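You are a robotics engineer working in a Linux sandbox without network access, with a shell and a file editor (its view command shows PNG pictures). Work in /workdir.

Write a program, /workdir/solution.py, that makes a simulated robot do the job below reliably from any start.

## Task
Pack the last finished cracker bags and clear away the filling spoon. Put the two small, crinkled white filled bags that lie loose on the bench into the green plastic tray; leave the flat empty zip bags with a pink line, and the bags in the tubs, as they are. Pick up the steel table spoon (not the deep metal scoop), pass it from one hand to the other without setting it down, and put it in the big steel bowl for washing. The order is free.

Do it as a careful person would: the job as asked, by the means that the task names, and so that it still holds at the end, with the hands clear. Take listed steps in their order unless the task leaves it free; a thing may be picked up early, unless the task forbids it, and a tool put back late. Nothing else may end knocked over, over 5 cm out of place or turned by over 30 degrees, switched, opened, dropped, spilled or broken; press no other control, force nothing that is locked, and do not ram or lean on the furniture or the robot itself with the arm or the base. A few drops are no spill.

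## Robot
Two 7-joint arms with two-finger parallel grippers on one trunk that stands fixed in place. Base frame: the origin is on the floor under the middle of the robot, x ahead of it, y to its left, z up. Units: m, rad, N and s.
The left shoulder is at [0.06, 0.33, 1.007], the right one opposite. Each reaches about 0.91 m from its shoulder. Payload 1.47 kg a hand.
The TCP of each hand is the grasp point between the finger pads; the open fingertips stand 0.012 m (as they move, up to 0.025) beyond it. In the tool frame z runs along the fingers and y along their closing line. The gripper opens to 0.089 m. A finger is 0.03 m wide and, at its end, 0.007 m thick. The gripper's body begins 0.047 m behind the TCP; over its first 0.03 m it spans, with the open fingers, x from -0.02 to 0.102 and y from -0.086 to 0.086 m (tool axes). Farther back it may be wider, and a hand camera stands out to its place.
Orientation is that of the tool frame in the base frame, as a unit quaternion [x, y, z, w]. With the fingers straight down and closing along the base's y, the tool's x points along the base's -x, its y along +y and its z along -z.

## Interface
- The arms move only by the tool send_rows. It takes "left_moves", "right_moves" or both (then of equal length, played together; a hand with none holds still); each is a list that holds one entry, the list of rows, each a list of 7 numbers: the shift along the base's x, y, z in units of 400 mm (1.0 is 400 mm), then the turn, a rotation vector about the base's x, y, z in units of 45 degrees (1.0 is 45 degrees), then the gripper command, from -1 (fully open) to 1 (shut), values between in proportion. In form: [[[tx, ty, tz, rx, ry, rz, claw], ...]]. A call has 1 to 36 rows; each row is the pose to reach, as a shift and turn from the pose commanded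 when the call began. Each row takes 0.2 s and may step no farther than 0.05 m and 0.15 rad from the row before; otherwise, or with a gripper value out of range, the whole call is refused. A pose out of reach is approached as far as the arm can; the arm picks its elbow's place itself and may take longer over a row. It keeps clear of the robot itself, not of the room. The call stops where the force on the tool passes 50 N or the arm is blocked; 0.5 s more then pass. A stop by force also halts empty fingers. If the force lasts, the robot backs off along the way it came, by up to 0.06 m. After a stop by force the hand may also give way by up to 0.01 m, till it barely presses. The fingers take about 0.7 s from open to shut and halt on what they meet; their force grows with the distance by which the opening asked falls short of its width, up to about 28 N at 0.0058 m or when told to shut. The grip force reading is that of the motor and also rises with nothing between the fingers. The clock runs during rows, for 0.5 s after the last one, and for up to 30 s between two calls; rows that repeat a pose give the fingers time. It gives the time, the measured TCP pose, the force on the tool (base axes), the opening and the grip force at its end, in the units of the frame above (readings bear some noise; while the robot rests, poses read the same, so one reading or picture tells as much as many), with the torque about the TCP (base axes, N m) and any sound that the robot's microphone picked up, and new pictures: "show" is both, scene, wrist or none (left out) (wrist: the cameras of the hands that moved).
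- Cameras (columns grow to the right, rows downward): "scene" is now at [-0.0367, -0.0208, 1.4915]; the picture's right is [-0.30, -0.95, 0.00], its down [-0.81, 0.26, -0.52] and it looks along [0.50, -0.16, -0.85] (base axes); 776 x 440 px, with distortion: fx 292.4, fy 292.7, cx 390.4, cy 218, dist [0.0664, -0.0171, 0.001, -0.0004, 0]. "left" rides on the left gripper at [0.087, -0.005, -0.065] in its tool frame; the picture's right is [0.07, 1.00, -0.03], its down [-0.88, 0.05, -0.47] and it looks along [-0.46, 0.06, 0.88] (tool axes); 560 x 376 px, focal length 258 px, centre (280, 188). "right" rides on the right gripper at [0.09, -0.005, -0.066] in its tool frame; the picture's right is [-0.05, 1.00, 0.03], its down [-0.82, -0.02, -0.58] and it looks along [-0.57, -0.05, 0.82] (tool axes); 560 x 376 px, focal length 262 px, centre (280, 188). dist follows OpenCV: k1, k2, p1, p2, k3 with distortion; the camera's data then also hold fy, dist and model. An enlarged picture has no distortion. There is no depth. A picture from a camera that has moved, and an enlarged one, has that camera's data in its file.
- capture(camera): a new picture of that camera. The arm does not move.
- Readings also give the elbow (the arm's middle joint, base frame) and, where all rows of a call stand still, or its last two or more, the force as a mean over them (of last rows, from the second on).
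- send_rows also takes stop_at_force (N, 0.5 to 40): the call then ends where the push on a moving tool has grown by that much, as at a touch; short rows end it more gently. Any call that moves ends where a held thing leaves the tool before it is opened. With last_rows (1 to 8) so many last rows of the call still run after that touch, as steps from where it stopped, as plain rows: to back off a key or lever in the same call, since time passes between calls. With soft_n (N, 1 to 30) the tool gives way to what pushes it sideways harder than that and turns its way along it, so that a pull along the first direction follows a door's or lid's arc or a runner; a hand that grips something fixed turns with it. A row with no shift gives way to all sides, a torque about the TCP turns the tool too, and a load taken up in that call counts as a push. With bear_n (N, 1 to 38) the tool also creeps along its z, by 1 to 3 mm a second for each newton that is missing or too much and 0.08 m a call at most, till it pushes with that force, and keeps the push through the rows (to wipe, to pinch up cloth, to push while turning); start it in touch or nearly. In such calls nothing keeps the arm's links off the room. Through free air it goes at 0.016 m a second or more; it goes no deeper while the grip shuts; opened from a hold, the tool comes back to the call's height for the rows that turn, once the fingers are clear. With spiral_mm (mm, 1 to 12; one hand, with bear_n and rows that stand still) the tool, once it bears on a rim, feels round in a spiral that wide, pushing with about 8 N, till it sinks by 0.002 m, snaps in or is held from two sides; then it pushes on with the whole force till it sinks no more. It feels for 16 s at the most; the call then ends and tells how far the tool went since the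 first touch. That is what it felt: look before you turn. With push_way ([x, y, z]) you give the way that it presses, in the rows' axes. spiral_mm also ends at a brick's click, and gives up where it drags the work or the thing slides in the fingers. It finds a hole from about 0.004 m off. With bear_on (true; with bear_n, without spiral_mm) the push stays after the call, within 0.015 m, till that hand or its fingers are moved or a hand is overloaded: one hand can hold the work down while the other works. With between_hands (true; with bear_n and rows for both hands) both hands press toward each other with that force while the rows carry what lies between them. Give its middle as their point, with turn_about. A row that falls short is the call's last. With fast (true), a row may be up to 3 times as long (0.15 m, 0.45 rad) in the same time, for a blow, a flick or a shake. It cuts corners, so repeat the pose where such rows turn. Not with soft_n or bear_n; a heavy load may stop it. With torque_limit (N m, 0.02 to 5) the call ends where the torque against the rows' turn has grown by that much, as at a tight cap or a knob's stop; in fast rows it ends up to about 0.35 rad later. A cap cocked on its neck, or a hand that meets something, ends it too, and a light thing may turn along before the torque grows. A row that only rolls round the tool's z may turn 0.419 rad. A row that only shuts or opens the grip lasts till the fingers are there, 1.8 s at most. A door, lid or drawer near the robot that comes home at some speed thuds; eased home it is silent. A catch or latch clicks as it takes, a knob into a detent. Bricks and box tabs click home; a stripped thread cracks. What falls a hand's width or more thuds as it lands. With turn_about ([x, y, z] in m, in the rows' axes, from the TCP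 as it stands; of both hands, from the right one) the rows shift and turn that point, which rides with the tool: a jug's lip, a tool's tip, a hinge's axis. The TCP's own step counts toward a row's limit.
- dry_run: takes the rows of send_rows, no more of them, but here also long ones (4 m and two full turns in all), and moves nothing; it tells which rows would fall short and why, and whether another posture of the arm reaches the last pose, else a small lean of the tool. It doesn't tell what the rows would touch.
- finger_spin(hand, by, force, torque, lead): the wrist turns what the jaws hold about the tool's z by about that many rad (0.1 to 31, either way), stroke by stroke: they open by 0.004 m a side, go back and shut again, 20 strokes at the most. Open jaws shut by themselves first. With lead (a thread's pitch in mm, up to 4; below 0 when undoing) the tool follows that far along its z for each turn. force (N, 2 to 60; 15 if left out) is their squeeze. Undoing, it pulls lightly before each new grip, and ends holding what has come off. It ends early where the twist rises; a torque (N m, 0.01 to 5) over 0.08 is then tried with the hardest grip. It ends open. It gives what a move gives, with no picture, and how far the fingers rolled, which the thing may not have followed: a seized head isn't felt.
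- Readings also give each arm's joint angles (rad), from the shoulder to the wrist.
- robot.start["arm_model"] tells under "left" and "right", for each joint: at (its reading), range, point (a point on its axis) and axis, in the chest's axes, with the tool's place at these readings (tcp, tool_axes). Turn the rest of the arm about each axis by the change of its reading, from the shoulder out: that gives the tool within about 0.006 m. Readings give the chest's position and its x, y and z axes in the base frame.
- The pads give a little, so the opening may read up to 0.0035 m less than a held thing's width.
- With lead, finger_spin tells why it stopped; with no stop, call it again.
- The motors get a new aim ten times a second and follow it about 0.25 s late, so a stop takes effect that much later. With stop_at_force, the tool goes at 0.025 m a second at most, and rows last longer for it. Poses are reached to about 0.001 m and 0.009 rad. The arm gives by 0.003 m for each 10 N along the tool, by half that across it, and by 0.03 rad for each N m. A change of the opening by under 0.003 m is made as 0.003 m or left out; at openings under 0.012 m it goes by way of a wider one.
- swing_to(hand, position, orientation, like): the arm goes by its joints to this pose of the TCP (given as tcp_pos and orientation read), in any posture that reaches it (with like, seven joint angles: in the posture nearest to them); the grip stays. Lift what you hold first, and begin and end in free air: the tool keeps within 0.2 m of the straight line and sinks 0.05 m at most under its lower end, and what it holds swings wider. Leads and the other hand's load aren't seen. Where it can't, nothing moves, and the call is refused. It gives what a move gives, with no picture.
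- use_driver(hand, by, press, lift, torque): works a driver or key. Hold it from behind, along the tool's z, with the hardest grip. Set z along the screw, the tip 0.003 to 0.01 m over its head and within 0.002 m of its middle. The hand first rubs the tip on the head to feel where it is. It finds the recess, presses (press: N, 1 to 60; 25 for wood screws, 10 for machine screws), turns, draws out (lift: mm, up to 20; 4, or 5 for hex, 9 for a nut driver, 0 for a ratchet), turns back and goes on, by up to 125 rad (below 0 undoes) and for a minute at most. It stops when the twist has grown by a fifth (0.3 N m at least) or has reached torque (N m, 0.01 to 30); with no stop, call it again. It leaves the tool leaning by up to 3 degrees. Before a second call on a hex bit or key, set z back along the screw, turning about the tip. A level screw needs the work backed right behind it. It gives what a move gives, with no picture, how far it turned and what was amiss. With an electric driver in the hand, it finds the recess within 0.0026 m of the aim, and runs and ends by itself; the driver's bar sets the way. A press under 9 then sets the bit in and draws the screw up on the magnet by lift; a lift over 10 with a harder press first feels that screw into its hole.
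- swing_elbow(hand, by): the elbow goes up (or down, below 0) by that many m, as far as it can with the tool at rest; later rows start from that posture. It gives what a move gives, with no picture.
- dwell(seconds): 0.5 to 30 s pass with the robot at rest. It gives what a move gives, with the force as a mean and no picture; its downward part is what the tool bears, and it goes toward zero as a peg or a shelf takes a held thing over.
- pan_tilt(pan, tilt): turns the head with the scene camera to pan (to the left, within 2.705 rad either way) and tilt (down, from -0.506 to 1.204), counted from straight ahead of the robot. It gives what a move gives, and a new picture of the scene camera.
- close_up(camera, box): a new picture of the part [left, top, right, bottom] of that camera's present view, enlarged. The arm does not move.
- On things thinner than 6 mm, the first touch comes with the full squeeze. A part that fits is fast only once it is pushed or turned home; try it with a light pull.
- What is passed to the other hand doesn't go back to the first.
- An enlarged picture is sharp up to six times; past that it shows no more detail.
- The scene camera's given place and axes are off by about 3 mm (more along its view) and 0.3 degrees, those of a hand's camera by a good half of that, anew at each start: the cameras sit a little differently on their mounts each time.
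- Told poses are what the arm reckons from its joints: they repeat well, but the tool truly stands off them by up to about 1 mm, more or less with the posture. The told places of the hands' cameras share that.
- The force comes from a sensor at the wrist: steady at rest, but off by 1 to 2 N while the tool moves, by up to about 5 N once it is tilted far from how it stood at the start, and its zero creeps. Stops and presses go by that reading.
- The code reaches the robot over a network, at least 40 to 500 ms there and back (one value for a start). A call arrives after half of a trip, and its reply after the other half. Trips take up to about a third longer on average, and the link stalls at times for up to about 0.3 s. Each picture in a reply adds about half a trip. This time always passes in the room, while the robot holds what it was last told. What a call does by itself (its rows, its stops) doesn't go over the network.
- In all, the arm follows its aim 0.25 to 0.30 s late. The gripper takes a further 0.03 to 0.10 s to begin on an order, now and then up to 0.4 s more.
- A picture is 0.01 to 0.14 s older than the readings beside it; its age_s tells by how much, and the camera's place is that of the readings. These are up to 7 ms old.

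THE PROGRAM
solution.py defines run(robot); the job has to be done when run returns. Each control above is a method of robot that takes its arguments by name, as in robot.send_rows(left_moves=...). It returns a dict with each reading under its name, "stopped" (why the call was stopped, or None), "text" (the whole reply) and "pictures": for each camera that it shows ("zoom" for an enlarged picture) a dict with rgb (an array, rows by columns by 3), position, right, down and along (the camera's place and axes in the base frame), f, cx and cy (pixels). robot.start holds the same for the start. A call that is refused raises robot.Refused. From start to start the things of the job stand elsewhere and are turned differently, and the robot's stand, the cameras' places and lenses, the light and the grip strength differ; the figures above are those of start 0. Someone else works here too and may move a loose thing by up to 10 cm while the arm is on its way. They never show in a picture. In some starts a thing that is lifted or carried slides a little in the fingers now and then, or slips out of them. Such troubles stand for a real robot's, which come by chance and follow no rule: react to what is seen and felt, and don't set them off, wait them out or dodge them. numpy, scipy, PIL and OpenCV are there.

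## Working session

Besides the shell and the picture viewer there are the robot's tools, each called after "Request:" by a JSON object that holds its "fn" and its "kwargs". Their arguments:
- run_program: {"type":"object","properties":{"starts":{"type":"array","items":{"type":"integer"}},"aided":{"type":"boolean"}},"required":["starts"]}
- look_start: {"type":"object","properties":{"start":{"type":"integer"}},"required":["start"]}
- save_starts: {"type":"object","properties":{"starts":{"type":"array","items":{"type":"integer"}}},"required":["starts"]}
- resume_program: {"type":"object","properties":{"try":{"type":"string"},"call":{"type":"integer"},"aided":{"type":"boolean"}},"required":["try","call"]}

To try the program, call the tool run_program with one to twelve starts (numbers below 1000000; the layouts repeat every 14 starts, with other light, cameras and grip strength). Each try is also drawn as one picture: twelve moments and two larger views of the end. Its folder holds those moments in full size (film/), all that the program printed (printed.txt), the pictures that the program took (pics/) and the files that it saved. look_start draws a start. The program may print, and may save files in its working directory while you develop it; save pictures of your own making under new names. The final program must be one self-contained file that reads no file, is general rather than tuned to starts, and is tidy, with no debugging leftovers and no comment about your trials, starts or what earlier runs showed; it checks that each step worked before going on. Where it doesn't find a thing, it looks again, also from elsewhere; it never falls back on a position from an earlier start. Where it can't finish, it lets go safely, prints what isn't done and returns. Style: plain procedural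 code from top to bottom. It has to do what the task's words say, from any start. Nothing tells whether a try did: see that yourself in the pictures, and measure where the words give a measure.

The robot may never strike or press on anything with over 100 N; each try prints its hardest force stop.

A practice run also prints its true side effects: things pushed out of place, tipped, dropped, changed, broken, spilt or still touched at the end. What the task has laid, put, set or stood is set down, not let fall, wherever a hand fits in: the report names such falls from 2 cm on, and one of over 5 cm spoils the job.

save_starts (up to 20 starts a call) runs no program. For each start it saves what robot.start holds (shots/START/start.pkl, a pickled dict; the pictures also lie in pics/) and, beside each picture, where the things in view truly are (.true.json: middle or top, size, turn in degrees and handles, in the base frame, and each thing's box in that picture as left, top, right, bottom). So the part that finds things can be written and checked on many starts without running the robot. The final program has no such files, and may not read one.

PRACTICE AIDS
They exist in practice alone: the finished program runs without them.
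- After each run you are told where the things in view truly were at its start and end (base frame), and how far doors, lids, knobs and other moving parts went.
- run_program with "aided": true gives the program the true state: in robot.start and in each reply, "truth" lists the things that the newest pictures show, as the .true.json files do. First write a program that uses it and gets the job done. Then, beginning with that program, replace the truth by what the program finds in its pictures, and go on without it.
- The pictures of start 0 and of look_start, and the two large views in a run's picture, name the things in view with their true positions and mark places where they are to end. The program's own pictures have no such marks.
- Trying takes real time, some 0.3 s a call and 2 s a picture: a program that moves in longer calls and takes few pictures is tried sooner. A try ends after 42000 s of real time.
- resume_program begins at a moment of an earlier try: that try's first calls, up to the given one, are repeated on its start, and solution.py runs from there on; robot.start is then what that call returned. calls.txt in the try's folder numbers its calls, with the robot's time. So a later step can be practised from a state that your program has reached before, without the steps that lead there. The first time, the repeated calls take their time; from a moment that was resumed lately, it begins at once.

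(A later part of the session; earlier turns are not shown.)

View /tmp/m.png

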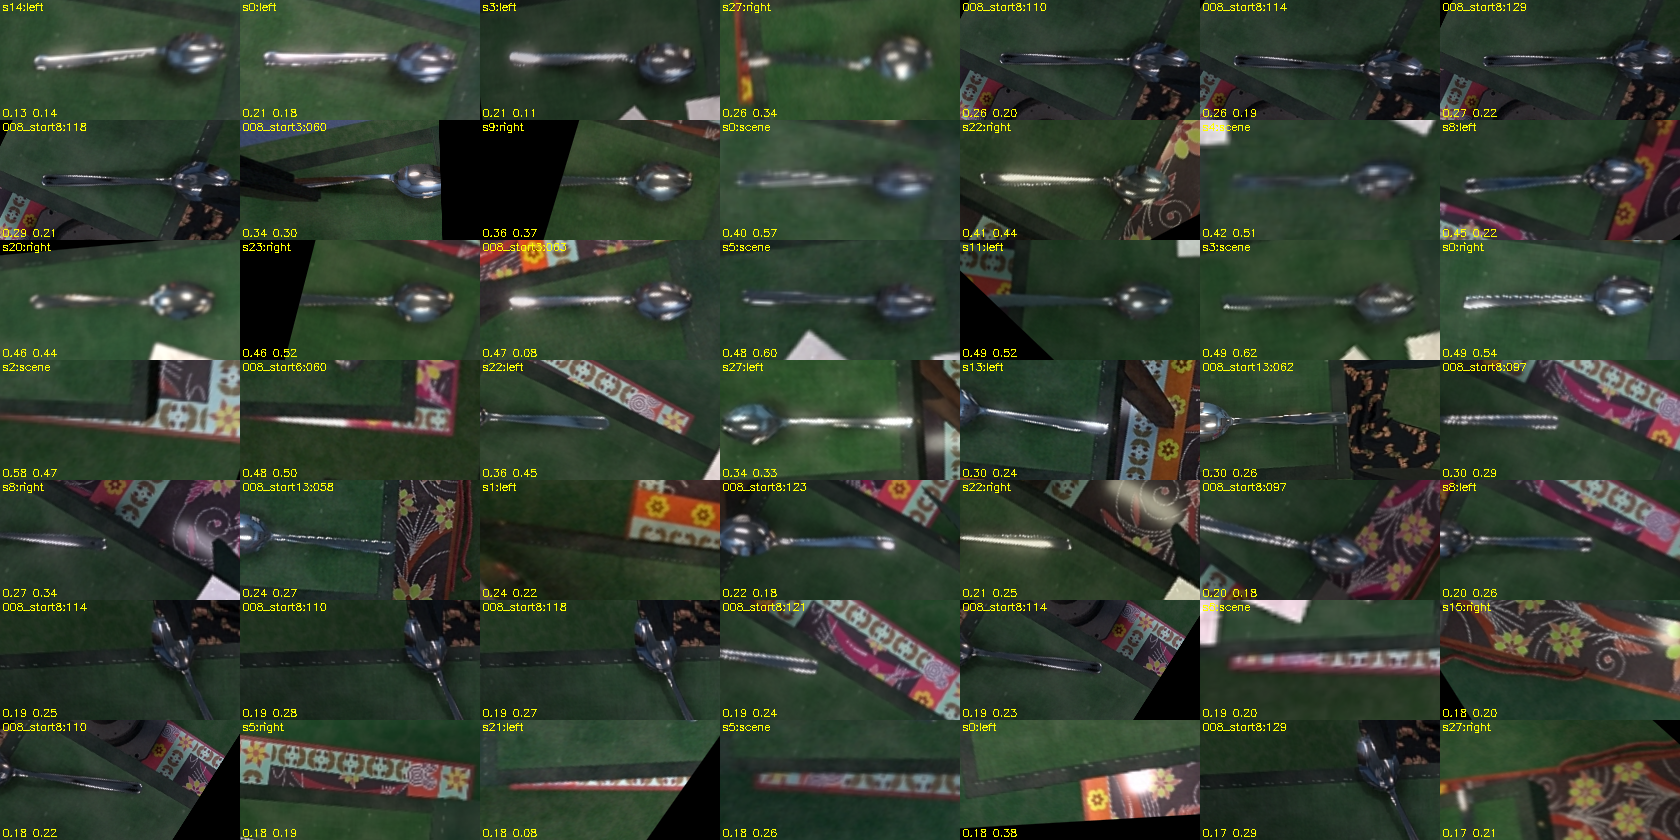

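```bash
cd /workdir/dev && wc -l p*.py new1.py && cat p1_head.py p2_arm.py
```

```text
   86 p1_head.py
  304 p2_arm.py
  281 p3_see.py
  418 p4_job.py
   56 p9_log.py
   49 new1.py
 1194 total
"""Pack the two loose cracker bags into the tray, hand the spoon over and lay it in the steel bowl.

Things are found by matching their outlines in pictures flattened onto level planes. Moves are
chosen on a model of the arms (a chain of balls) that is kept clear of the tubs, bowl and tray.
Every grasp is aimed from a fresh close look, gets its height by touch and is checked afterwards.
"""
import itertools

import cv2
import numpy as np
from scipy.spatial.transform import Rotation

HANDS = ("left", "right")
OTHER = {"left": "right", "right": "left"}
UP = np.array([0.0, 0.0, 1.0])
FULL_OPENING = 0.089
NO_LOAD = np.zeros((0, 4))

# Nominal shapes of the things (m); heights count from the bench top.
BENCH_GUESS = 0.72
BAG_LENGTH, BAG_WIDTH, BAG_SEAM = 0.092, 0.062, 0.010
TRAY_LENGTH, TRAY_WIDTH, TRAY_RIM, TRAY_FLOOR = 0.340, 0.241, 0.045, 0.004
TUB_RADIUS, TUB_FOOT, TUB_RIM = 0.133, 0.110, 0.245
BOWL_RADIUS, BOWL_RIM = 0.130, 0.122
BOWL_WALL = np.array([(0.0, 0.004), (0.044, 0.004), (0.065, 0.017), (0.090, 0.042),  # radius, height
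                      (0.105, 0.070), (0.123, 0.122)])
SPOON = np.array([(-0.094, 0.003, 0.003), (-0.088, 0.006, 0.003), (-0.070, 0.006, 0.003),  # along, half
                  (-0.040, 0.005, 0.006), (0.000, 0.004, 0.012), (0.030, 0.003, 0.016),  # width, height
                  (0.038, 0.008, 0.015), (0.045, 0.015, 0.014), (0.055, 0.019, 0.014),
                  (0.064, 0.019, 0.014), (0.075, 0.017, 0.014), (0.087, 0.011, 0.014),
                  (0.094, 0.003, 0.014)])

# Finger openings and grip places (m); the places count along the spoon, from its middle toward its head.
BAG_OPENING, BAG_GRIP, BAG_RELEASE = 0.084, 0.040, 0.070
SPOON_OPENING, HANDLE_OPENING, SPOON_RELEASE = 0.040, 0.045, 0.030
NECK, HANDLE, HANDLE_DEPTH = 0.008, -0.052, 0.006


class Failed(Exception):
    """A step did not work; the message says which."""


# ---------------------------------------------------------------- geometry

def level(azimuth):
    """Level unit vectors that point toward the given azimuths."""
    azimuth = np.asarray(azimuth, float)
    return np.stack([np.cos(azimuth), np.sin(azimuth), np.zeros_like(azimuth)], -1)


def spin(yaw, pitch=0.0, roll=0.0):
    """Rotation matrices from turns about z, then the new y, then the new x."""
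    return Rotation.from_euler("ZYX", np.stack(np.broadcast_arrays(yaw, pitch, roll), -1)).as_matrix()


def hand_down(azimuth, lean=0.0):
    """Tool orientations with the fingers down and the camera toward the azimuth; a lean raises the camera."""
    return spin(azimuth, -np.asarray(lean), np.pi)


def every(*choices):
    """All combinations of the choices, one array for each."""
    return np.array(list(itertools.product(*choices)), float).T


def apart(a, b):
    """Level distance between points."""
    return np.linalg.norm(np.asarray(a)[..., :2] - np.asarray(b)[..., :2], axis=-1)


def angle_between(a, b):
    return Rotation.from_matrix(a @ np.swapaxes(b, -1, -2)).magnitude()


def blend(start, goal, shares, axis=UP, long_way=False):
    """Orientations between two: a roll about a tool axis (either way round) and the shortest swing of it."""
    change = Rotation.from_matrix(start.T @ goal)
    quaternion = change.as_quat(canonical=True)
    roll = 2 * np.arctan2(quaternion[:3] @ axis, quaternion[3])
    swing = (change * Rotation.from_rotvec(-roll * axis)).as_rotvec()
    if long_way:
        roll -= np.copysign(2 * np.pi, roll)
    shares = shares[:, None]
    return start @ (Rotation.from_rotvec(shares * swing) * Rotation.from_rotvec(shares * roll * axis)).as_matrix()


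# ---------------------------------------------------------------- model of the arms

def read_arm(start, hand):
    model, chest = start["arm_model"][hand], np.array(start["chest position"])
    axes = np.array(model["axis"])
    return {"at": np.array(model["at"]), "range": np.array(model["range"]),
            "points": np.array(model["point"]) + chest, "axes": axes / np.linalg.norm(axes, axis=1)[:, None],
            "tcp": np.array(model["tcp"]) + chest, "shoulder": np.array(model["point"][1]) + chest,
            "tool": Rotation.from_matrix(np.array(model["tool_axes"]).T).as_matrix()}


def forward(arm, joints):
    """Tool positions, tool orientations, joint points and joint axes for rows of joint angles."""
    turn, shift = np.tile(np.eye(3), (len(joints), 1, 1)), np.zeros((len(joints), 3))
    points, axes = [], []
    for point, axis, angle in zip(arm["points"], arm["axes"], (joints - arm["at"]).T[..., None, None]):
        points.append(turn @ point + shift)
        axes.append(turn @ axis)
        cross = np.cross(np.eye(3), axis)
        turn = turn @ (np.eye(3) + np.sin(angle) * cross + (1 - np.cos(angle)) * (cross @ cross))
        shift = points[-1] - turn @ point
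    return turn @ arm["tcp"] + shift, turn @ arm["tool"], np.stack(points, 1), np.stack(axes, 1)


def solve(arm, joints, positions, turns, rounds):
    """Joint angles near the given ones for tool poses, and which of the poses they reach."""
    for _ in range(rounds):
        tcp, tool, points, axes = forward(arm, joints)
        miss = np.hstack([positions - tcp, 0.25 * Rotation.from_matrix(turns @ tool.transpose(0, 2, 1)).as_rotvec()])
        jacobian = np.concatenate([np.cross(axes, tcp[:, None] - points), 0.25 * axes], 2)
        normal = jacobian.transpose(0, 2, 1) @ jacobian + 1e-4 * np.eye(6)
        step = (jacobian @ np.linalg.solve(normal, miss[..., None]))[..., 0]
        joints = joints + step / np.maximum(1, np.abs(step).max(1, keepdims=True) / 0.4)
    stretch = np.linalg.norm(points[:, 5] - points[:, 1], axis=1)
    return joints, (np.linalg.norm(miss, axis=1) < 0.004) & (stretch < 0.642)


def joint_room(arm, joints):
    """How far (rad) the tightest joint is from its limit."""
    return np.minimum(joints - arm["range"][:, 0], arm["range"][:, 1] - joints).min(-1)


def posture(arm, positions, turns):
    """Elbow-up joint angles for tool poses, and which of the poses the arm can take."""
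    out = positions - 0.2 * turns[:, :, 2] - arm["shoulder"]
    joints = np.tile([0.0, 0.1, 0.0, 1.9, 0.0, 1.1, 0.0], (len(positions), 1))
    joints[:, 0] = np.arctan2(out[:, 1], out[:, 0]) * arm["axes"][0, 2]
    _, tool, _, axes = forward(arm, joints)
    change = Rotation.from_matrix(turns @ tool.transpose(0, 2, 1)).as_quat(canonical=True)
    joints[:, 6] = 2 * np.arctan2((change[:, :3] * axes[:, 6]).sum(1), change[:, 3])
    joints, reached = solve(arm, joints, positions, turns, 16)
    joints[:, 6] = (joints[:, 6] + np.pi) % (2 * np.pi) - np.pi
    return joints, reached & (joint_room(arm, joints) > 0.1)


def fingertip(opening):
    """How far the fingertips stand beyond the TCP."""
    return float(np.interp(opening, [0.0, 0.03, 0.045, 0.06, 0.075, 0.089],
                           [0.0245, 0.025, 0.0238, 0.0212, 0.0175, 0.0125]))


def hand_balls(opening):
    """Rows of x, y, z, radius in the tool frame; the first eight are the fingers' ends."""
    tip, y = fingertip(opening), opening / 2
    half = [(-0.008, y + 0.003, tip - 0.008, 0.008), (0.008, y + 0.003, tip - 0.008, 0.008),
            (-0.006, y + 0.006, tip - 0.024, 0.010), (0.006, y + 0.006, tip - 0.024, 0.010),
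            (0, y + 0.010, tip - 0.043, 0.017), (0, y + 0.022, tip - 0.060, 0.018),
            (0, 0.044, -0.074, 0.022), (0, 0.028, -0.095, 0.032), (0, 0.018, -0.125, 0.040)]
    pairs = [(x, side * y, z, radius) for x, y, z, radius in half for side in (-1, 1)]
    body = [(0, 0, -0.065, 0.022), (0, 0, -0.16, 0.043), (0, 0, -0.20, 0.045)]
    camera = [(0.090, 0, -0.070, 0.022), (0.068, 0, -0.095, 0.012), (0.048, 0, -0.115, 0.012)]
    return np.array(pairs + body + camera)


def arm_balls(arm, joints, tool_balls):
    """Centres and radii of the balls on the tool, followed by those of the wrist, the arm and its foot."""
    tcp, tool, points, _ = forward(arm, joints)
    centres, radii = [tcp[:, None] + tool_balls[:, :3] @ tool.transpose(0, 2, 1)], [tool_balls[:, 3]]
    chain = [points[:, 6] - 0.09 * tool[:, :, 2], points[:, 5], points[:, 3], points[:, 1], points[:, 1] - 0.3 * UP]
    for a, b, count, radius in zip(chain, chain[1:], (2, 6, 4, 3), (0.055, 0.065, 0.105, 0.085)):
        centres.append(a[:, None] + (b - a)[:, None] * (np.arange(count) / count)[:, None])
        radii.append(np.full(count, radius))
    return np.concatenate(centres, 1), np.concatenate(radii)


def balls_now(job, hand):
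    tool_balls = np.vstack([hand_balls(opening_of(job, hand)), job["load"][hand]])
    centres, radii = arm_balls(job["arms"][hand], joints_of(job, hand)[None], tool_balls)
    return centres[0], radii


def gap_to_vessel(centres, place, wall, hollow=False):
    """Distance from points to a round vessel that stands at a place; wall holds rows of radius and height."""
    radius, height = apart(centres, place), centres[..., 2] - place[2]
    gap = np.full(radius.shape, np.inf)
    edge = np.vstack([wall, wall[-1] * [1 if hollow else 0, 1] + 1e-6])
    for (r0, h0), (r1, h1) in zip(edge, edge[1:]):
        dr, dh = r1 - r0, h1 - h0
        share = np.clip(((radius - r0) * dr + (height - h0) * dh) / (dr * dr + dh * dh), 0, 1)
        gap = np.minimum(gap, np.hypot(radius - r0 - share * dr, height - h0 - share * dh))
    inside = (height < wall[-1, 1]) & (radius < np.interp(height, wall[:, 1], wall[:, 0]))
    return np.where(inside & (not hollow), -gap, gap)


def in_tray_frame(tray, points):
    return (np.asarray(points) - tray["place"]) @ spin(tray["yaw"])


def gap_to_tray(centres, tray):
    """Distance from points to the tray's walls."""
    local = in_tray_frame(tray, centres)
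    outside = np.abs(local[..., :2]) - (tray["size"] / 2 - 0.008)
    level_gap = np.linalg.norm(np.maximum(outside, 0), axis=-1) - np.minimum(outside.max(-1), 0)
    return np.hypot(level_gap, np.maximum(local[..., 2] - TRAY_RIM, 0)) - 0.004


def clearance(job, hand, joints, opening=None, other=None, into_bowl=False):
    """The least gap between the arm, with its load, and the room or the other arm, for rows of joint angles."""
    arm, load = job["arms"][hand], job["load"][hand]
    own = hand_balls(opening_of(job, hand) if opening is None else opening)
    centres, radii = arm_balls(arm, joints, np.vstack([own, load]))
    centres, radii = centres[:, :-3], radii[:-3]
    index = np.arange(len(radii))
    on_tool = index < len(own) + len(load)
    is_load = on_tool & (index >= len(own))
    gaps = [np.where((index < 8) | is_load, np.inf, centres[..., 2] - job["bench"]),
            np.where(on_tool, apart(centres, arm["shoulder"]) - 0.1, np.inf)]
    for tub in job["tubs"]:
        wall = np.array([(TUB_FOOT, 0.0), (tub["radius"], tub["rim"] - 0.02), (tub["radius"], tub["rim"] + 0.04)])
        gaps.append(gap_to_vessel(centres, tub["place"], wall) - 0.01)
    if job["bowl"] and job["bowl"]["held by"] != hand:
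        gap = gap_to_vessel(centres, job["bowl"]["place"], BOWL_WALL, into_bowl) - (0 if into_bowl else 0.012)
        gaps.append(np.where(is_load & into_bowl, np.inf, gap))
    if job["tray"]:
        gaps.append(gap_to_tray(centres, job["tray"]))
    other_centres, other_radii = other or balls_now(job, OTHER[hand])
    other_centres = np.broadcast_to(other_centres, (len(centres), len(other_radii), 3))
    squares = ((centres ** 2).sum(2)[..., None] + (other_centres ** 2).sum(2)[:, None]
               - 2 * centres @ other_centres.transpose(0, 2, 1))
    gaps.append((np.sqrt(np.abs(squares)) - other_radii).min(2))
    return (np.min(gaps, 0) - radii).min(1)


def strain(job, hand, positions, turns, other=None, **options):
    """A cost for tool poses that grows near obstacles and joint limits; infinite where they can't be taken."""
    arm = job["arms"][hand]
    joints, reached = posture(arm, positions, turns)
    gap = np.full(len(joints), -1.0)
    if other and other[0].ndim == 3:
        other = other[0][reached], other[1]
    if reached.any():
        gap[reached] = clearance(job, hand, joints[reached], other=other, **options)
    cost = 30 * np.maximum(0.025 - gap, 0) + np.maximum(0.35 - joint_room(arm, joints), 0)
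    return np.where(gap > 0, cost + 0.02 * np.abs(joints - joints_of(job, hand)).sum(1), np.inf)


def cheapest(cost, count):
    """Indices of the lowest finite costs."""
    return [index for index in np.argsort(cost)[:count] if np.isfinite(cost[index])]


# ---------------------------------------------------------------- moving

def command(job, name, **arguments):
    reply = getattr(job["robot"], name)(**arguments)
    job["now"].update(reply)
    return reply


def pose_of(job, hand):
    return np.array(job["now"][hand + "_tcp_pos"]), Rotation.from_quat(job["now"][hand + "_orientation"]).as_matrix()


def joints_of(job, hand):
    return np.array(job["now"][hand + "_joint angles"])


def opening_of(job, hand):
    return job["now"][hand + "_width"]


def set_grip(job, hand, opening):
    job["claw"][hand] = 1 - 2 * opening / FULL_OPENING
    command(job, "send_rows", **{hand + "_moves": [[[0.0] * 6 + [job["claw"][hand]]] * 2]})


def play(job, hand, positions, turns, step, **options):
    """Send a finely sampled path as rows no longer than step; returns why it was stopped, or None."""
    effort = np.maximum(np.linalg.norm(np.diff(positions, axis=0), axis=1) / step,
                        angle_between(turns[1:], turns[:-1]) / min(0.125, 4 * step))
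    effort = np.concatenate([[0], np.cumsum(effort + 1e-9)])
    marks = np.searchsorted(effort, np.linspace(0, effort[-1], int(effort[-1]) + 2)[1:])
    for first in range(0, len(marks), 36):
        chunk = marks[first:first + 36]
        position, turn = pose_of(job, hand)
        rows = np.column_stack([(positions[chunk] - position) / 0.4,
                                Rotation.from_matrix(turns[chunk] @ turn.T).as_rotvec() / (np.pi / 4),
                                np.full(len(chunk), job["claw"][hand])])
        stopped = command(job, "send_rows", **{hand + "_moves": [rows.tolist()]}, **options)["stopped"]
        position, turn = pose_of(job, hand)
        if stopped:
            return stopped
        if np.linalg.norm(position - positions[chunk[-1]]) > 0.01 or angle_between(turn, turns[chunk[-1]]) > 0.05:
            return "the arm fell short"
    return None


def slide(job, hand, position, turn=None, step=0.025, **options):
    """Move in a straight line; returns why the move was stopped, or None."""
    start, start_turn = pose_of(job, hand)
    shares = np.linspace(0, 1, 200)
    turns = blend(start_turn, start_turn if turn is None else turn, shares)
    return play(job, hand, start + shares[:, None] * (position - start), turns, step, **options)


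def move_straight(job, hand, position, turn=None, step=0.025):
    stopped = slide(job, hand, position, turn, step)
    if stopped:
        raise Failed(f"the {hand} hand's move ended early ({stopped})")


def touch(job, hand, way, distance, force):
    """Go slowly along a direction until the tool meets something; returns whether it did."""
    goal = pose_of(job, hand)[0] + distance * way
    return slide(job, hand, goal, step=0.003, stop_at_force=force) is not None


def route_samples(corners, shares, start_turn, goal_turn, axis, long_way, count):
    """Poses along a route of five corners; shares tells how much of the turn is done at each."""
    along, knots = np.linspace(0, 1, count), [0, 0.15, 0.5, 0.85, 1]
    positions = np.stack([np.interp(along, knots, values) for values in corners.T], 1)
    return positions, blend(start_turn, goal_turn, np.interp(along, knots, shares), axis, long_way)


def plan_route(job, hand, goal, goal_turn, axis=UP, other=None):
    """The shortest clear way to a tool pose as (positions, orientations, last joint angles), or None."""
    arm, (start, start_turn) = job["arms"][hand], pose_of(job, hand)

    def raised(point, height):
        if point[2] >= height:
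            return point
        pull = max(0.0, 1 - 0.62 / apart(point, arm["shoulder"]))
        return np.append(point[:2] + pull * (arm["shoulder"] - point)[:2], height)

    sides = [np.zeros(3)] + [size * way for size in (0.07, 0.16) for way in level(np.arange(6) * np.pi / 3)]
    routes = []
    for height, side, long_way in itertools.product((0.0, 0.2, 0.3, 0.39), sides, (False, True)):
        a, b = raised(start, job["bench"] + height), raised(goal, job["bench"] + height)
        corners = np.array([start, a, (a + b) / 2 + side, b, goal])
        routes.append((corners, [0, 0, 0.5, 1, 1], start_turn, goal_turn, axis, long_way))
    best = (np.inf, None, None)
    for group in (routes[:2], routes[2:]):
        positions, turns = map(np.array, zip(*[route_samples(*route, 41) for route in group]))
        joints, clear, trail = np.tile(joints_of(job, hand), (len(group), 1)), np.ones(len(group), bool), []
        least_room = min(0.06, joint_room(arm, joints[0]) - 0.01)
        for index in range(41):
            joints, reached = solve(arm, joints, positions[:, index], turns[:, index], 3)
            clear &= (reached | (index < 8)) & (joint_room(arm, joints) > least_room)
            trail.append(joints)
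        trail = np.stack(trail, 1)
        for index in np.flatnonzero(clear):
            gaps = clearance(job, hand, trail[index], other=other)
            wanted = np.minimum(0.03, np.interp(np.arange(41), [0, 8, 32, 40], [gaps[0], 0.03, 0.03, gaps[-1]]))
            cost = (np.linalg.norm(np.diff(positions[index], axis=0), axis=1).sum() + 30 * (wanted - gaps).max()
                    + 0.03 * np.abs(np.diff(trail[index], axis=0)).sum())
            if gaps.min() > min(0.0, gaps[0] - 0.003) and cost < best[0]:
                best = (cost, group[index], trail[index, -1], (wanted - gaps).max())
        if best[1] and best[3] < 0.002:
            break
    return best[1] and (*route_samples(*best[1], 800), best[2])


def follow(job, hand, route, step=0.035):
    stopped = play(job, hand, route[0], route[1], step)
    if stopped:
        raise Failed(f"the {hand} hand's move ended early ({stopped})")


def travel(job, hand, positions, turns, cost, purpose, step=0.035):
    """Take the hand to the cheapest of some poses to which there is a clear way; returns its index."""
    for index in cheapest(cost, 12):
        route = plan_route(job, hand, positions[index], turns[index])
        if route:
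            follow(job, hand, route, step)
            return index
    raise Failed(f"the {hand} hand has no clear way {purpose}")


def park(job, hand):
    """Lift the hand out of the way, to its own side."""
    shoulder = job["arms"][hand]["shoulder"]
    side = np.sign(shoulder[1])
    swing, yaw = every(np.radians([35, 55, 75]), np.radians(np.arange(0, 360, 30)))
    positions = shoulder + 0.36 * level(side * swing) + 0.12 * UP
    if np.linalg.norm(positions - pose_of(job, hand)[0], axis=1).min() > 0.02:
        turns = hand_down(yaw)
        cost = strain(job, hand, positions, turns) + 0.3 * swing - 0.1 * np.cos(yaw - side * swing)
        travel(job, hand, positions, turns, cost, "to its resting place")


def nearest_hand(job, *places):
    return min(HANDS, key=lambda hand: max(apart(place, job["arms"][hand]["shoulder"]) for place in places))
```

```bash
cd /workdir/dev && cat p3_see.py
```

```text
# ---------------------------------------------------------------- seeing

def ramp(values, low, high):
    return np.clip((values - low) / (high - low), 0, 1)


def project(view, points):
    """Pixel places of points; those outside the lens's field land off the picture."""
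    offsets = points - view["position"]
    depth = offsets @ view["along"]
    in_field = depth > 0.45 * np.linalg.norm(offsets, axis=-1)
    x, y = (offsets @ view[axis] / np.where(in_field, depth, 1) for axis in ("right", "down"))
    k1, k2, p1, p2, k3 = view["dist"]
    r2 = x * x + y * y
    gain = 1 + r2 * (k1 + r2 * (k2 + r2 * k3))
    column = view["cx"] + view["f"] * (x * gain + 2 * p1 * x * y + p2 * (r2 + 2 * x * x))
    row = view["cy"] + view["fy"] * (y * gain + 2 * p2 * x * y + p1 * (r2 + 2 * y * y))
    return np.where(in_field[..., None], np.stack([column, row], -1), -9).astype(np.float32)


def make_view(job, picture):
    """A picture with its colour classes, and a mask of the pixels that the robot doesn't hide."""
    view = {"fy": picture["f"], "dist": np.zeros(5), **picture}
    height, width = view["rgb"].shape[:2]
    pixels = np.stack(np.meshgrid(np.arange(width), np.arange(height)), -1).astype(np.float32)
    matrix = np.array([[view["f"], 0, view["cx"]], [0, view["fy"], view["cy"]], [0, 0, 1]])
    plane = cv2.undistortPoints(pixels.reshape(-1, 1, 2), matrix, np.array(view["dist"], float))
    rays = plane.reshape(height, width, 2) @ np.array([view["right"], view["down"]]) + view["along"]
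    rays = (rays / np.linalg.norm(rays, axis=2, keepdims=True)).astype(np.float32)
    seen = np.ones((height, width), bool)
    for hand in HANDS:
        for centre, radius in zip(*balls_now(job, hand)):
            offset = (centre - view["position"]).astype(np.float32)
            distance = np.linalg.norm(offset)
            if distance > 1.1 * radius + 0.03:
                seen &= rays @ offset < np.sqrt(distance ** 2 - (1.1 * radius + 0.002) ** 2)
    colour = cv2.GaussianBlur(view["rgb"].astype(np.float32), (0, 0), 0.7)
    tone = np.log(colour + 12)
    red, green, blue = np.moveaxis(tone, 2, 0)
    view["seen"], view["tone"] = seen.astype(np.float32), tone
    view["green"] = ramp(green - (red + blue) / 2, 0.12, 0.24)
    view["grey"] = ramp(np.ptp(tone, axis=2), 0.45, 0.30) * ramp(colour.mean(2), 45, 70) * (1 - view["green"])
    view["white"] = ramp(colour.min(2), 85, 120) * ramp(np.ptp(tone, axis=2), 0.45, 0.30)
    redness = red - green
    view["pink"] = ramp(redness - cv2.medianBlur(redness, 5), 0.03, 0.08) * ramp(colour[..., 0], 110, 140)
    return view


def look(job, camera):
    return make_view(job, command(job, "capture", camera=camera)["pictures"][camera])


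def look_with_head(job, target):
    offset = target - job["head"]
    tilt = np.clip(np.arctan2(-offset[2], np.hypot(offset[0], offset[1])), -0.5, 1.2)
    command(job, "pan_tilt", pan=float(np.arctan2(offset[1], offset[0])), tilt=float(tilt))
    return look(job, "scene")


def look_from_above(job, hand, target, distance=0.45):
    """Bring a hand's camera over a place, as steeply as the arm allows, and take a picture."""
    lens, sight = job["cameras"][hand]
    yaw, lean, distances = every(np.radians(np.arange(0, 360, 20)), np.radians(np.arange(-45, 76, 15)),
                                 distance + np.array([0, 0.08, 0.16, 0.28]))
    turns = hand_down(yaw, lean)
    sights = turns @ sight
    positions = target - distances[:, None] * sights - turns @ lens
    cost = strain(job, hand, positions, turns) + np.arccos(-sights[:, 2]) + 2 * distances + 0.3 * np.abs(lean)
    cost[positions[:, 2] < job["bench"] + distance - 0.13] = np.inf
    travel(job, hand, positions, turns, cost, "to a viewpoint")
    return look(job, hand)


def make_grid(centre, half, cell):
    steps = np.arange(-round(half / cell), round(half / cell) + 1) * cell
    return np.stack(np.meshgrid(centre[0] + steps, centre[1] + steps), -1)


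def flatten(view, grid, height, *layers):
    """Layers of a view as they appear on a level grid at a height."""
    pixels = project(view, np.dstack([grid, np.full(grid.shape[:2], height)]))
    return [cv2.remap(view[layer], pixels, None, cv2.INTER_LINEAR) for layer in layers]


def correlate(image, kernel):
    return cv2.filter2D(image.astype(np.float32), -1, kernel.astype(np.float32), borderType=cv2.BORDER_CONSTANT)


def kernel_axes(reach, cell, yaw):
    """Coordinates along and across a turned shape, for the cells of a kernel."""
    grid = make_grid((0, 0), reach, cell)
    return grid @ level(yaw)[:2], grid @ level(yaw + np.pi / 2)[:2]


def box_distance(along, across, length, width, corner=0.0):
    """Signed distance to the outline of a rectangle with round corners."""
    u, v = np.abs(along) - length / 2 + corner, np.abs(across) - width / 2 + corner
    return np.hypot(np.maximum(u, 0), np.maximum(v, 0)) + np.minimum(np.maximum(u, v), 0) - corner


def share_of(views, grid, cell, height, layer, radius):
    """How much of the disc round each cell has a colour class, over all views."""
    total = weight = 0
    for view in views:
        values, seen = flatten(view, grid, height, layer, "seen")
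        total, weight = total + values * seen, weight + seen
    disc = np.hypot(*kernel_axes(radius, cell, 0)) <= radius
    return correlate(total, disc / disc.sum()) / (correlate(weight, disc / disc.sum()) + 0.05)


def rim_scores(views, grid, cell, height, shapes, contrast=0.06):
    """For each shape (length, width, corner, yaw) and cell: how well the views' edges follow that rim."""
    edges = weight = 0
    for view in views:
        tone, seen = flatten(view, grid, height, "tone", "seen")
        seen = cv2.erode((seen > 0.99).astype(np.float32), np.ones((5, 5)))
        tone = cv2.GaussianBlur(tone, (0, 0), 0.8)
        doubled = (((cv2.Sobel(tone, -1, 1, 0) + 1j * cv2.Sobel(tone, -1, 0, 1)) / 8) ** 2).mean(2)
        edges, weight = edges + seen * doubled / (np.abs(doubled) + contrast ** 2), weight + seen
    scores = []
    for length, width, corner, yaw in shapes:
        distance = box_distance(*kernel_axes(np.hypot(length, width) / 2, cell, yaw), length, width, corner)
        band = np.maximum(1 - np.abs(distance) / (1.2 * cell), 0)
        band /= band.sum()
        down, right = np.gradient(distance, cell)
        normal = (right + 1j * down) ** 2
        match = correlate(edges.real, band * normal.real) + correlate(edges.imag, band * normal.imag)
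        scores.append(match / (correlate(weight, band) + 0.7))
    return np.array(scores)


def best_of(scores, grid):
    """The highest score, with the index of its shape and its place on the grid."""
    shape, row, column = np.unravel_index(scores.argmax(), scores.shape)
    return float(scores.max()), shape, grid[row, column]


def fit_rim(score_rims, views, near, heights, shapes):
    """The best fitting rim close to a place, as score, level place, height and shape."""
    grid = make_grid(near, 0.04 + max(shape[0] for shape in shapes) * 0.62, 0.003)
    fits = []
    for height in heights:
        score, shape, place = best_of(score_rims(views, grid, 0.003, height, shapes) * (apart(grid, near) < 0.04), grid)
        fits.append((score, place, height, shapes[shape]))
    return max(fits, key=lambda fit: fit[0])


def circles(*radii):
    return [(2 * radius, 2 * radius, radius, 0.0) for radius in radii]


def bowl_scores(views, grid, cell, rim, shapes):
    return rim_scores(views, grid, cell, rim, shapes, contrast=0.15)


def find_bowl(job, views, centre, half):
    """The steel bowl: a round rim with grey inside it. Several views also tell its height."""
    grid, rim = make_grid(centre, half, 0.006), job["bench"] + BOWL_RIM
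    scores = bowl_scores(views, grid, 0.006, rim, circles(0.97 * BOWL_RADIUS, 1.02 * BOWL_RADIUS))
    scores *= ramp(share_of(views, grid, 0.006, rim, "grey", 0.11), 0.1, 0.5)
    heights = [rim] if job["bench felt"] or len(views) == 1 else rim + np.linspace(-0.016, 0.016, 9)
    score, place, height, _ = fit_rim(bowl_scores, views, best_of(scores, grid)[2], heights,
                                      circles(*BOWL_RADIUS * np.linspace(0.94, 1.06, 7)))
    if min(score, scores.max()) < 0.16:
        return None
    return {"place": np.append(place, height - BOWL_RIM), "held by": None, "score": (score, scores.max())}


def tray_scores(views, grid, cell, rim, shapes):
    """The mean match of the tray's rim and of the outline of its floor."""
    floors = [(length - 0.029, width - 0.029, 0.015, yaw) for length, width, _, yaw in shapes]
    return (rim_scores(views, grid, cell, rim, shapes, contrast=0.035)
            + rim_scores(views, grid, cell, rim - TRAY_RIM + TRAY_FLOOR, floors, contrast=0.035)) / 2


def find_tray(job, views, centre, half):
    """The tray: a rectangular rim and floor with green inside."""
    grid, rim = make_grid(centre, half, 0.006), job["bench"] + TRAY_RIM
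    shapes = [(TRAY_LENGTH, TRAY_WIDTH, 0.03, yaw) for yaw in np.radians(np.arange(0, 180, 4))]
    scores = tray_scores(views, grid, 0.006, rim, shapes)
    scores *= ramp(share_of(views, grid, 0.006, rim, "green", 0.13), 0.05, 0.3)
    _, shape, near = best_of(scores, grid)
    shapes = [(scale * TRAY_LENGTH, scale * TRAY_WIDTH, 0.03, shapes[shape][3] + turn)
              for scale in (0.96, 0.98, 1.0, 1.02, 1.04) for turn in np.radians([-2, -1, 0, 1, 2])]
    score, place, _, shape = fit_rim(tray_scores, views, near, rim + np.array([-0.004, 0, 0.004]), shapes)
    if min(score, scores.max()) < 0.2:
        return None
    return {"place": np.append(place, job["bench"]), "size": np.array(shape[:2]), "yaw": shape[3],
            "score": (score, scores.max())}


def find_tubs(job, views, centre, half):
    """The tall tubs: round rims high over the bench, with white below them."""
    grid, bench = make_grid(centre, half, 0.006), job["bench"]
    scores = np.vstack([rim_scores(views, grid, 0.006, bench + TUB_RIM + rise, circles(TUB_RADIUS))
                        for rise in (-0.01, 0.01)])
    scores *= ramp(share_of(views, grid, 0.006, bench + TUB_RIM - 0.03, "white", 0.09), 0.1, 0.6)
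    scores *= ramp(share_of(views, grid, 0.006, bench + 0.04, "grey", 0.09), 0.2, 0.7)
    if job["bowl"]:
        scores *= apart(grid, job["bowl"]["place"]) > 0.2
    tubs = []
    while len(tubs) < 3 and scores.max() > 0.13:
        score, place, height, shape = fit_rim(rim_scores, views, best_of(scores, grid)[2],
                                          bench + TUB_RIM + np.linspace(-0.02, 0.03, 6),
                                          circles(*TUB_RADIUS * np.linspace(0.94, 1.12, 5)))
        tubs.append({"place": np.append(place, bench), "radius": max(shape[2], TUB_RADIUS), "rim": height - bench,
                     "score": (score, scores.max())})
        scores *= apart(grid, place) > 0.22
    return tubs


def open_to_view(job, view, grid, height):
    """Which cells of a grid are not behind or in a tub or the bowl."""
    vessels = [(tub["place"], TUB_FOOT, tub["radius"], tub["rim"]) for tub in job["tubs"]]
    if job["bowl"]:
        vessels.append((job["bowl"]["place"], 0.06, BOWL_RADIUS + 0.004, BOWL_RIM))
    free = np.ones(grid.shape[:2], bool)
    for place, foot, top, rim in vessels:
        for part in np.linspace(0, 1, 9):
            share = (place[2] + part * rim - height) / (view["position"][2] - height)
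            if share < 1:
                free &= apart(grid + share * (view["position"][:2] - grid), place) > foot + part * (top - foot)
    return free


def shape_scores(layers, seen, kernels):
    """The mean of each layer under its kernel, over the cells that are seen."""
    return [correlate(layer * seen, kernel / kernel.sum()) / np.maximum(correlate(seen, kernel / kernel.sum()), 0.75)
            for layer, kernel in zip(layers, kernels)]


def hits_in(scores, grid, yaws, height, least):
    """Up to three separate peaks of a score, best first."""
    hits = []
    while len(hits) < 3 and scores.max() > least:
        score, shape, place = best_of(scores, grid)
        hits.append({"place": np.append(place, height), "yaw": yaws[shape], "score": score})
        scores = scores * (apart(grid, place) > 0.055)
    return hits


def find_bags(job, view, centre, half, least=0.6):
    """Filled bags: white rectangles of their size, on green and without a pink line."""
    cell, height = max(0.0015, half / 130), job["bench"] + BAG_SEAM
    grid, yaws = make_grid(centre, half, cell), np.radians(np.arange(0, 180, 5))
    white, green, pink, seen = flatten(view, grid, height, "white", "green", "pink", "seen")
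    seen = seen * open_to_view(job, view, grid, height)
    scores = []
    for yaw in yaws:
        distance = box_distance(*kernel_axes(0.07, cell, yaw), BAG_LENGTH, BAG_WIDTH)
        inside, border = ramp(distance, cell / 2, -cell / 2), ramp(np.abs(distance - 0.006), 0.006, 0.003)
        filled, lined, spilt, framed = shape_scores([white, pink, white, green], seen,
                                                    [inside, 1.0 * (distance < -0.005), border, border])
        scores.append((filled - spilt) * ramp(framed, 0.0, 0.5) - 10 * lined)
    return hits_in(np.array(scores), grid, yaws, job["bench"], least)


def match_spoon(job, view, centre, half, cell, yaws, least):
    """Hits for the spoon's outline: a head and a handle that are not green, on green."""
    grid, height = make_grid(centre, half, cell), job["bench"] + 0.011
    green, seen = flatten(view, grid, height, "green", "seen")
    seen = seen * open_to_view(job, view, grid, height)
    scores = []
    for yaw in yaws:
        along, across = kernel_axes(0.108, cell, yaw)
        distance = np.maximum(np.abs(across) - np.interp(along, SPOON[:, 0], SPOON[:, 1]), np.abs(along) - SPOON[-1, 0])
        inside, border = ramp(distance, cell / 2, -cell / 2), ramp(np.abs(distance - 0.007), 0.006, 0.003)
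        head = along > 0.03
        parts = shape_scores([1 - green, green, 1 - green, green], seen,
                             [inside * head, border * head, inside * ~head, border * ~head])
        scores.append(np.sqrt(np.maximum(parts[0] + parts[1] - 1, 0) * np.maximum(parts[2] + parts[3] - 1, 0)))
    return hits_in(np.array(scores), grid, yaws, job["bench"], least)


def find_spoons(job, view, centre, half, least=0.5):
    """Spoons in a view, best first: matched coarsely, then finely."""
    hits = []
    for rough in match_spoon(job, view, centre, half, 0.004, np.radians(np.arange(0, 360, 5)), 0.7 * least):
        yaws = rough["yaw"] + np.radians(np.add.outer([0, 180], np.arange(-4.5, 5, 1.5))).ravel()
        hits += match_spoon(job, view, rough["place"], 0.125, 0.0015, yaws, least)[:1]
    return sorted(hits, key=lambda hit: -hit["score"])
```

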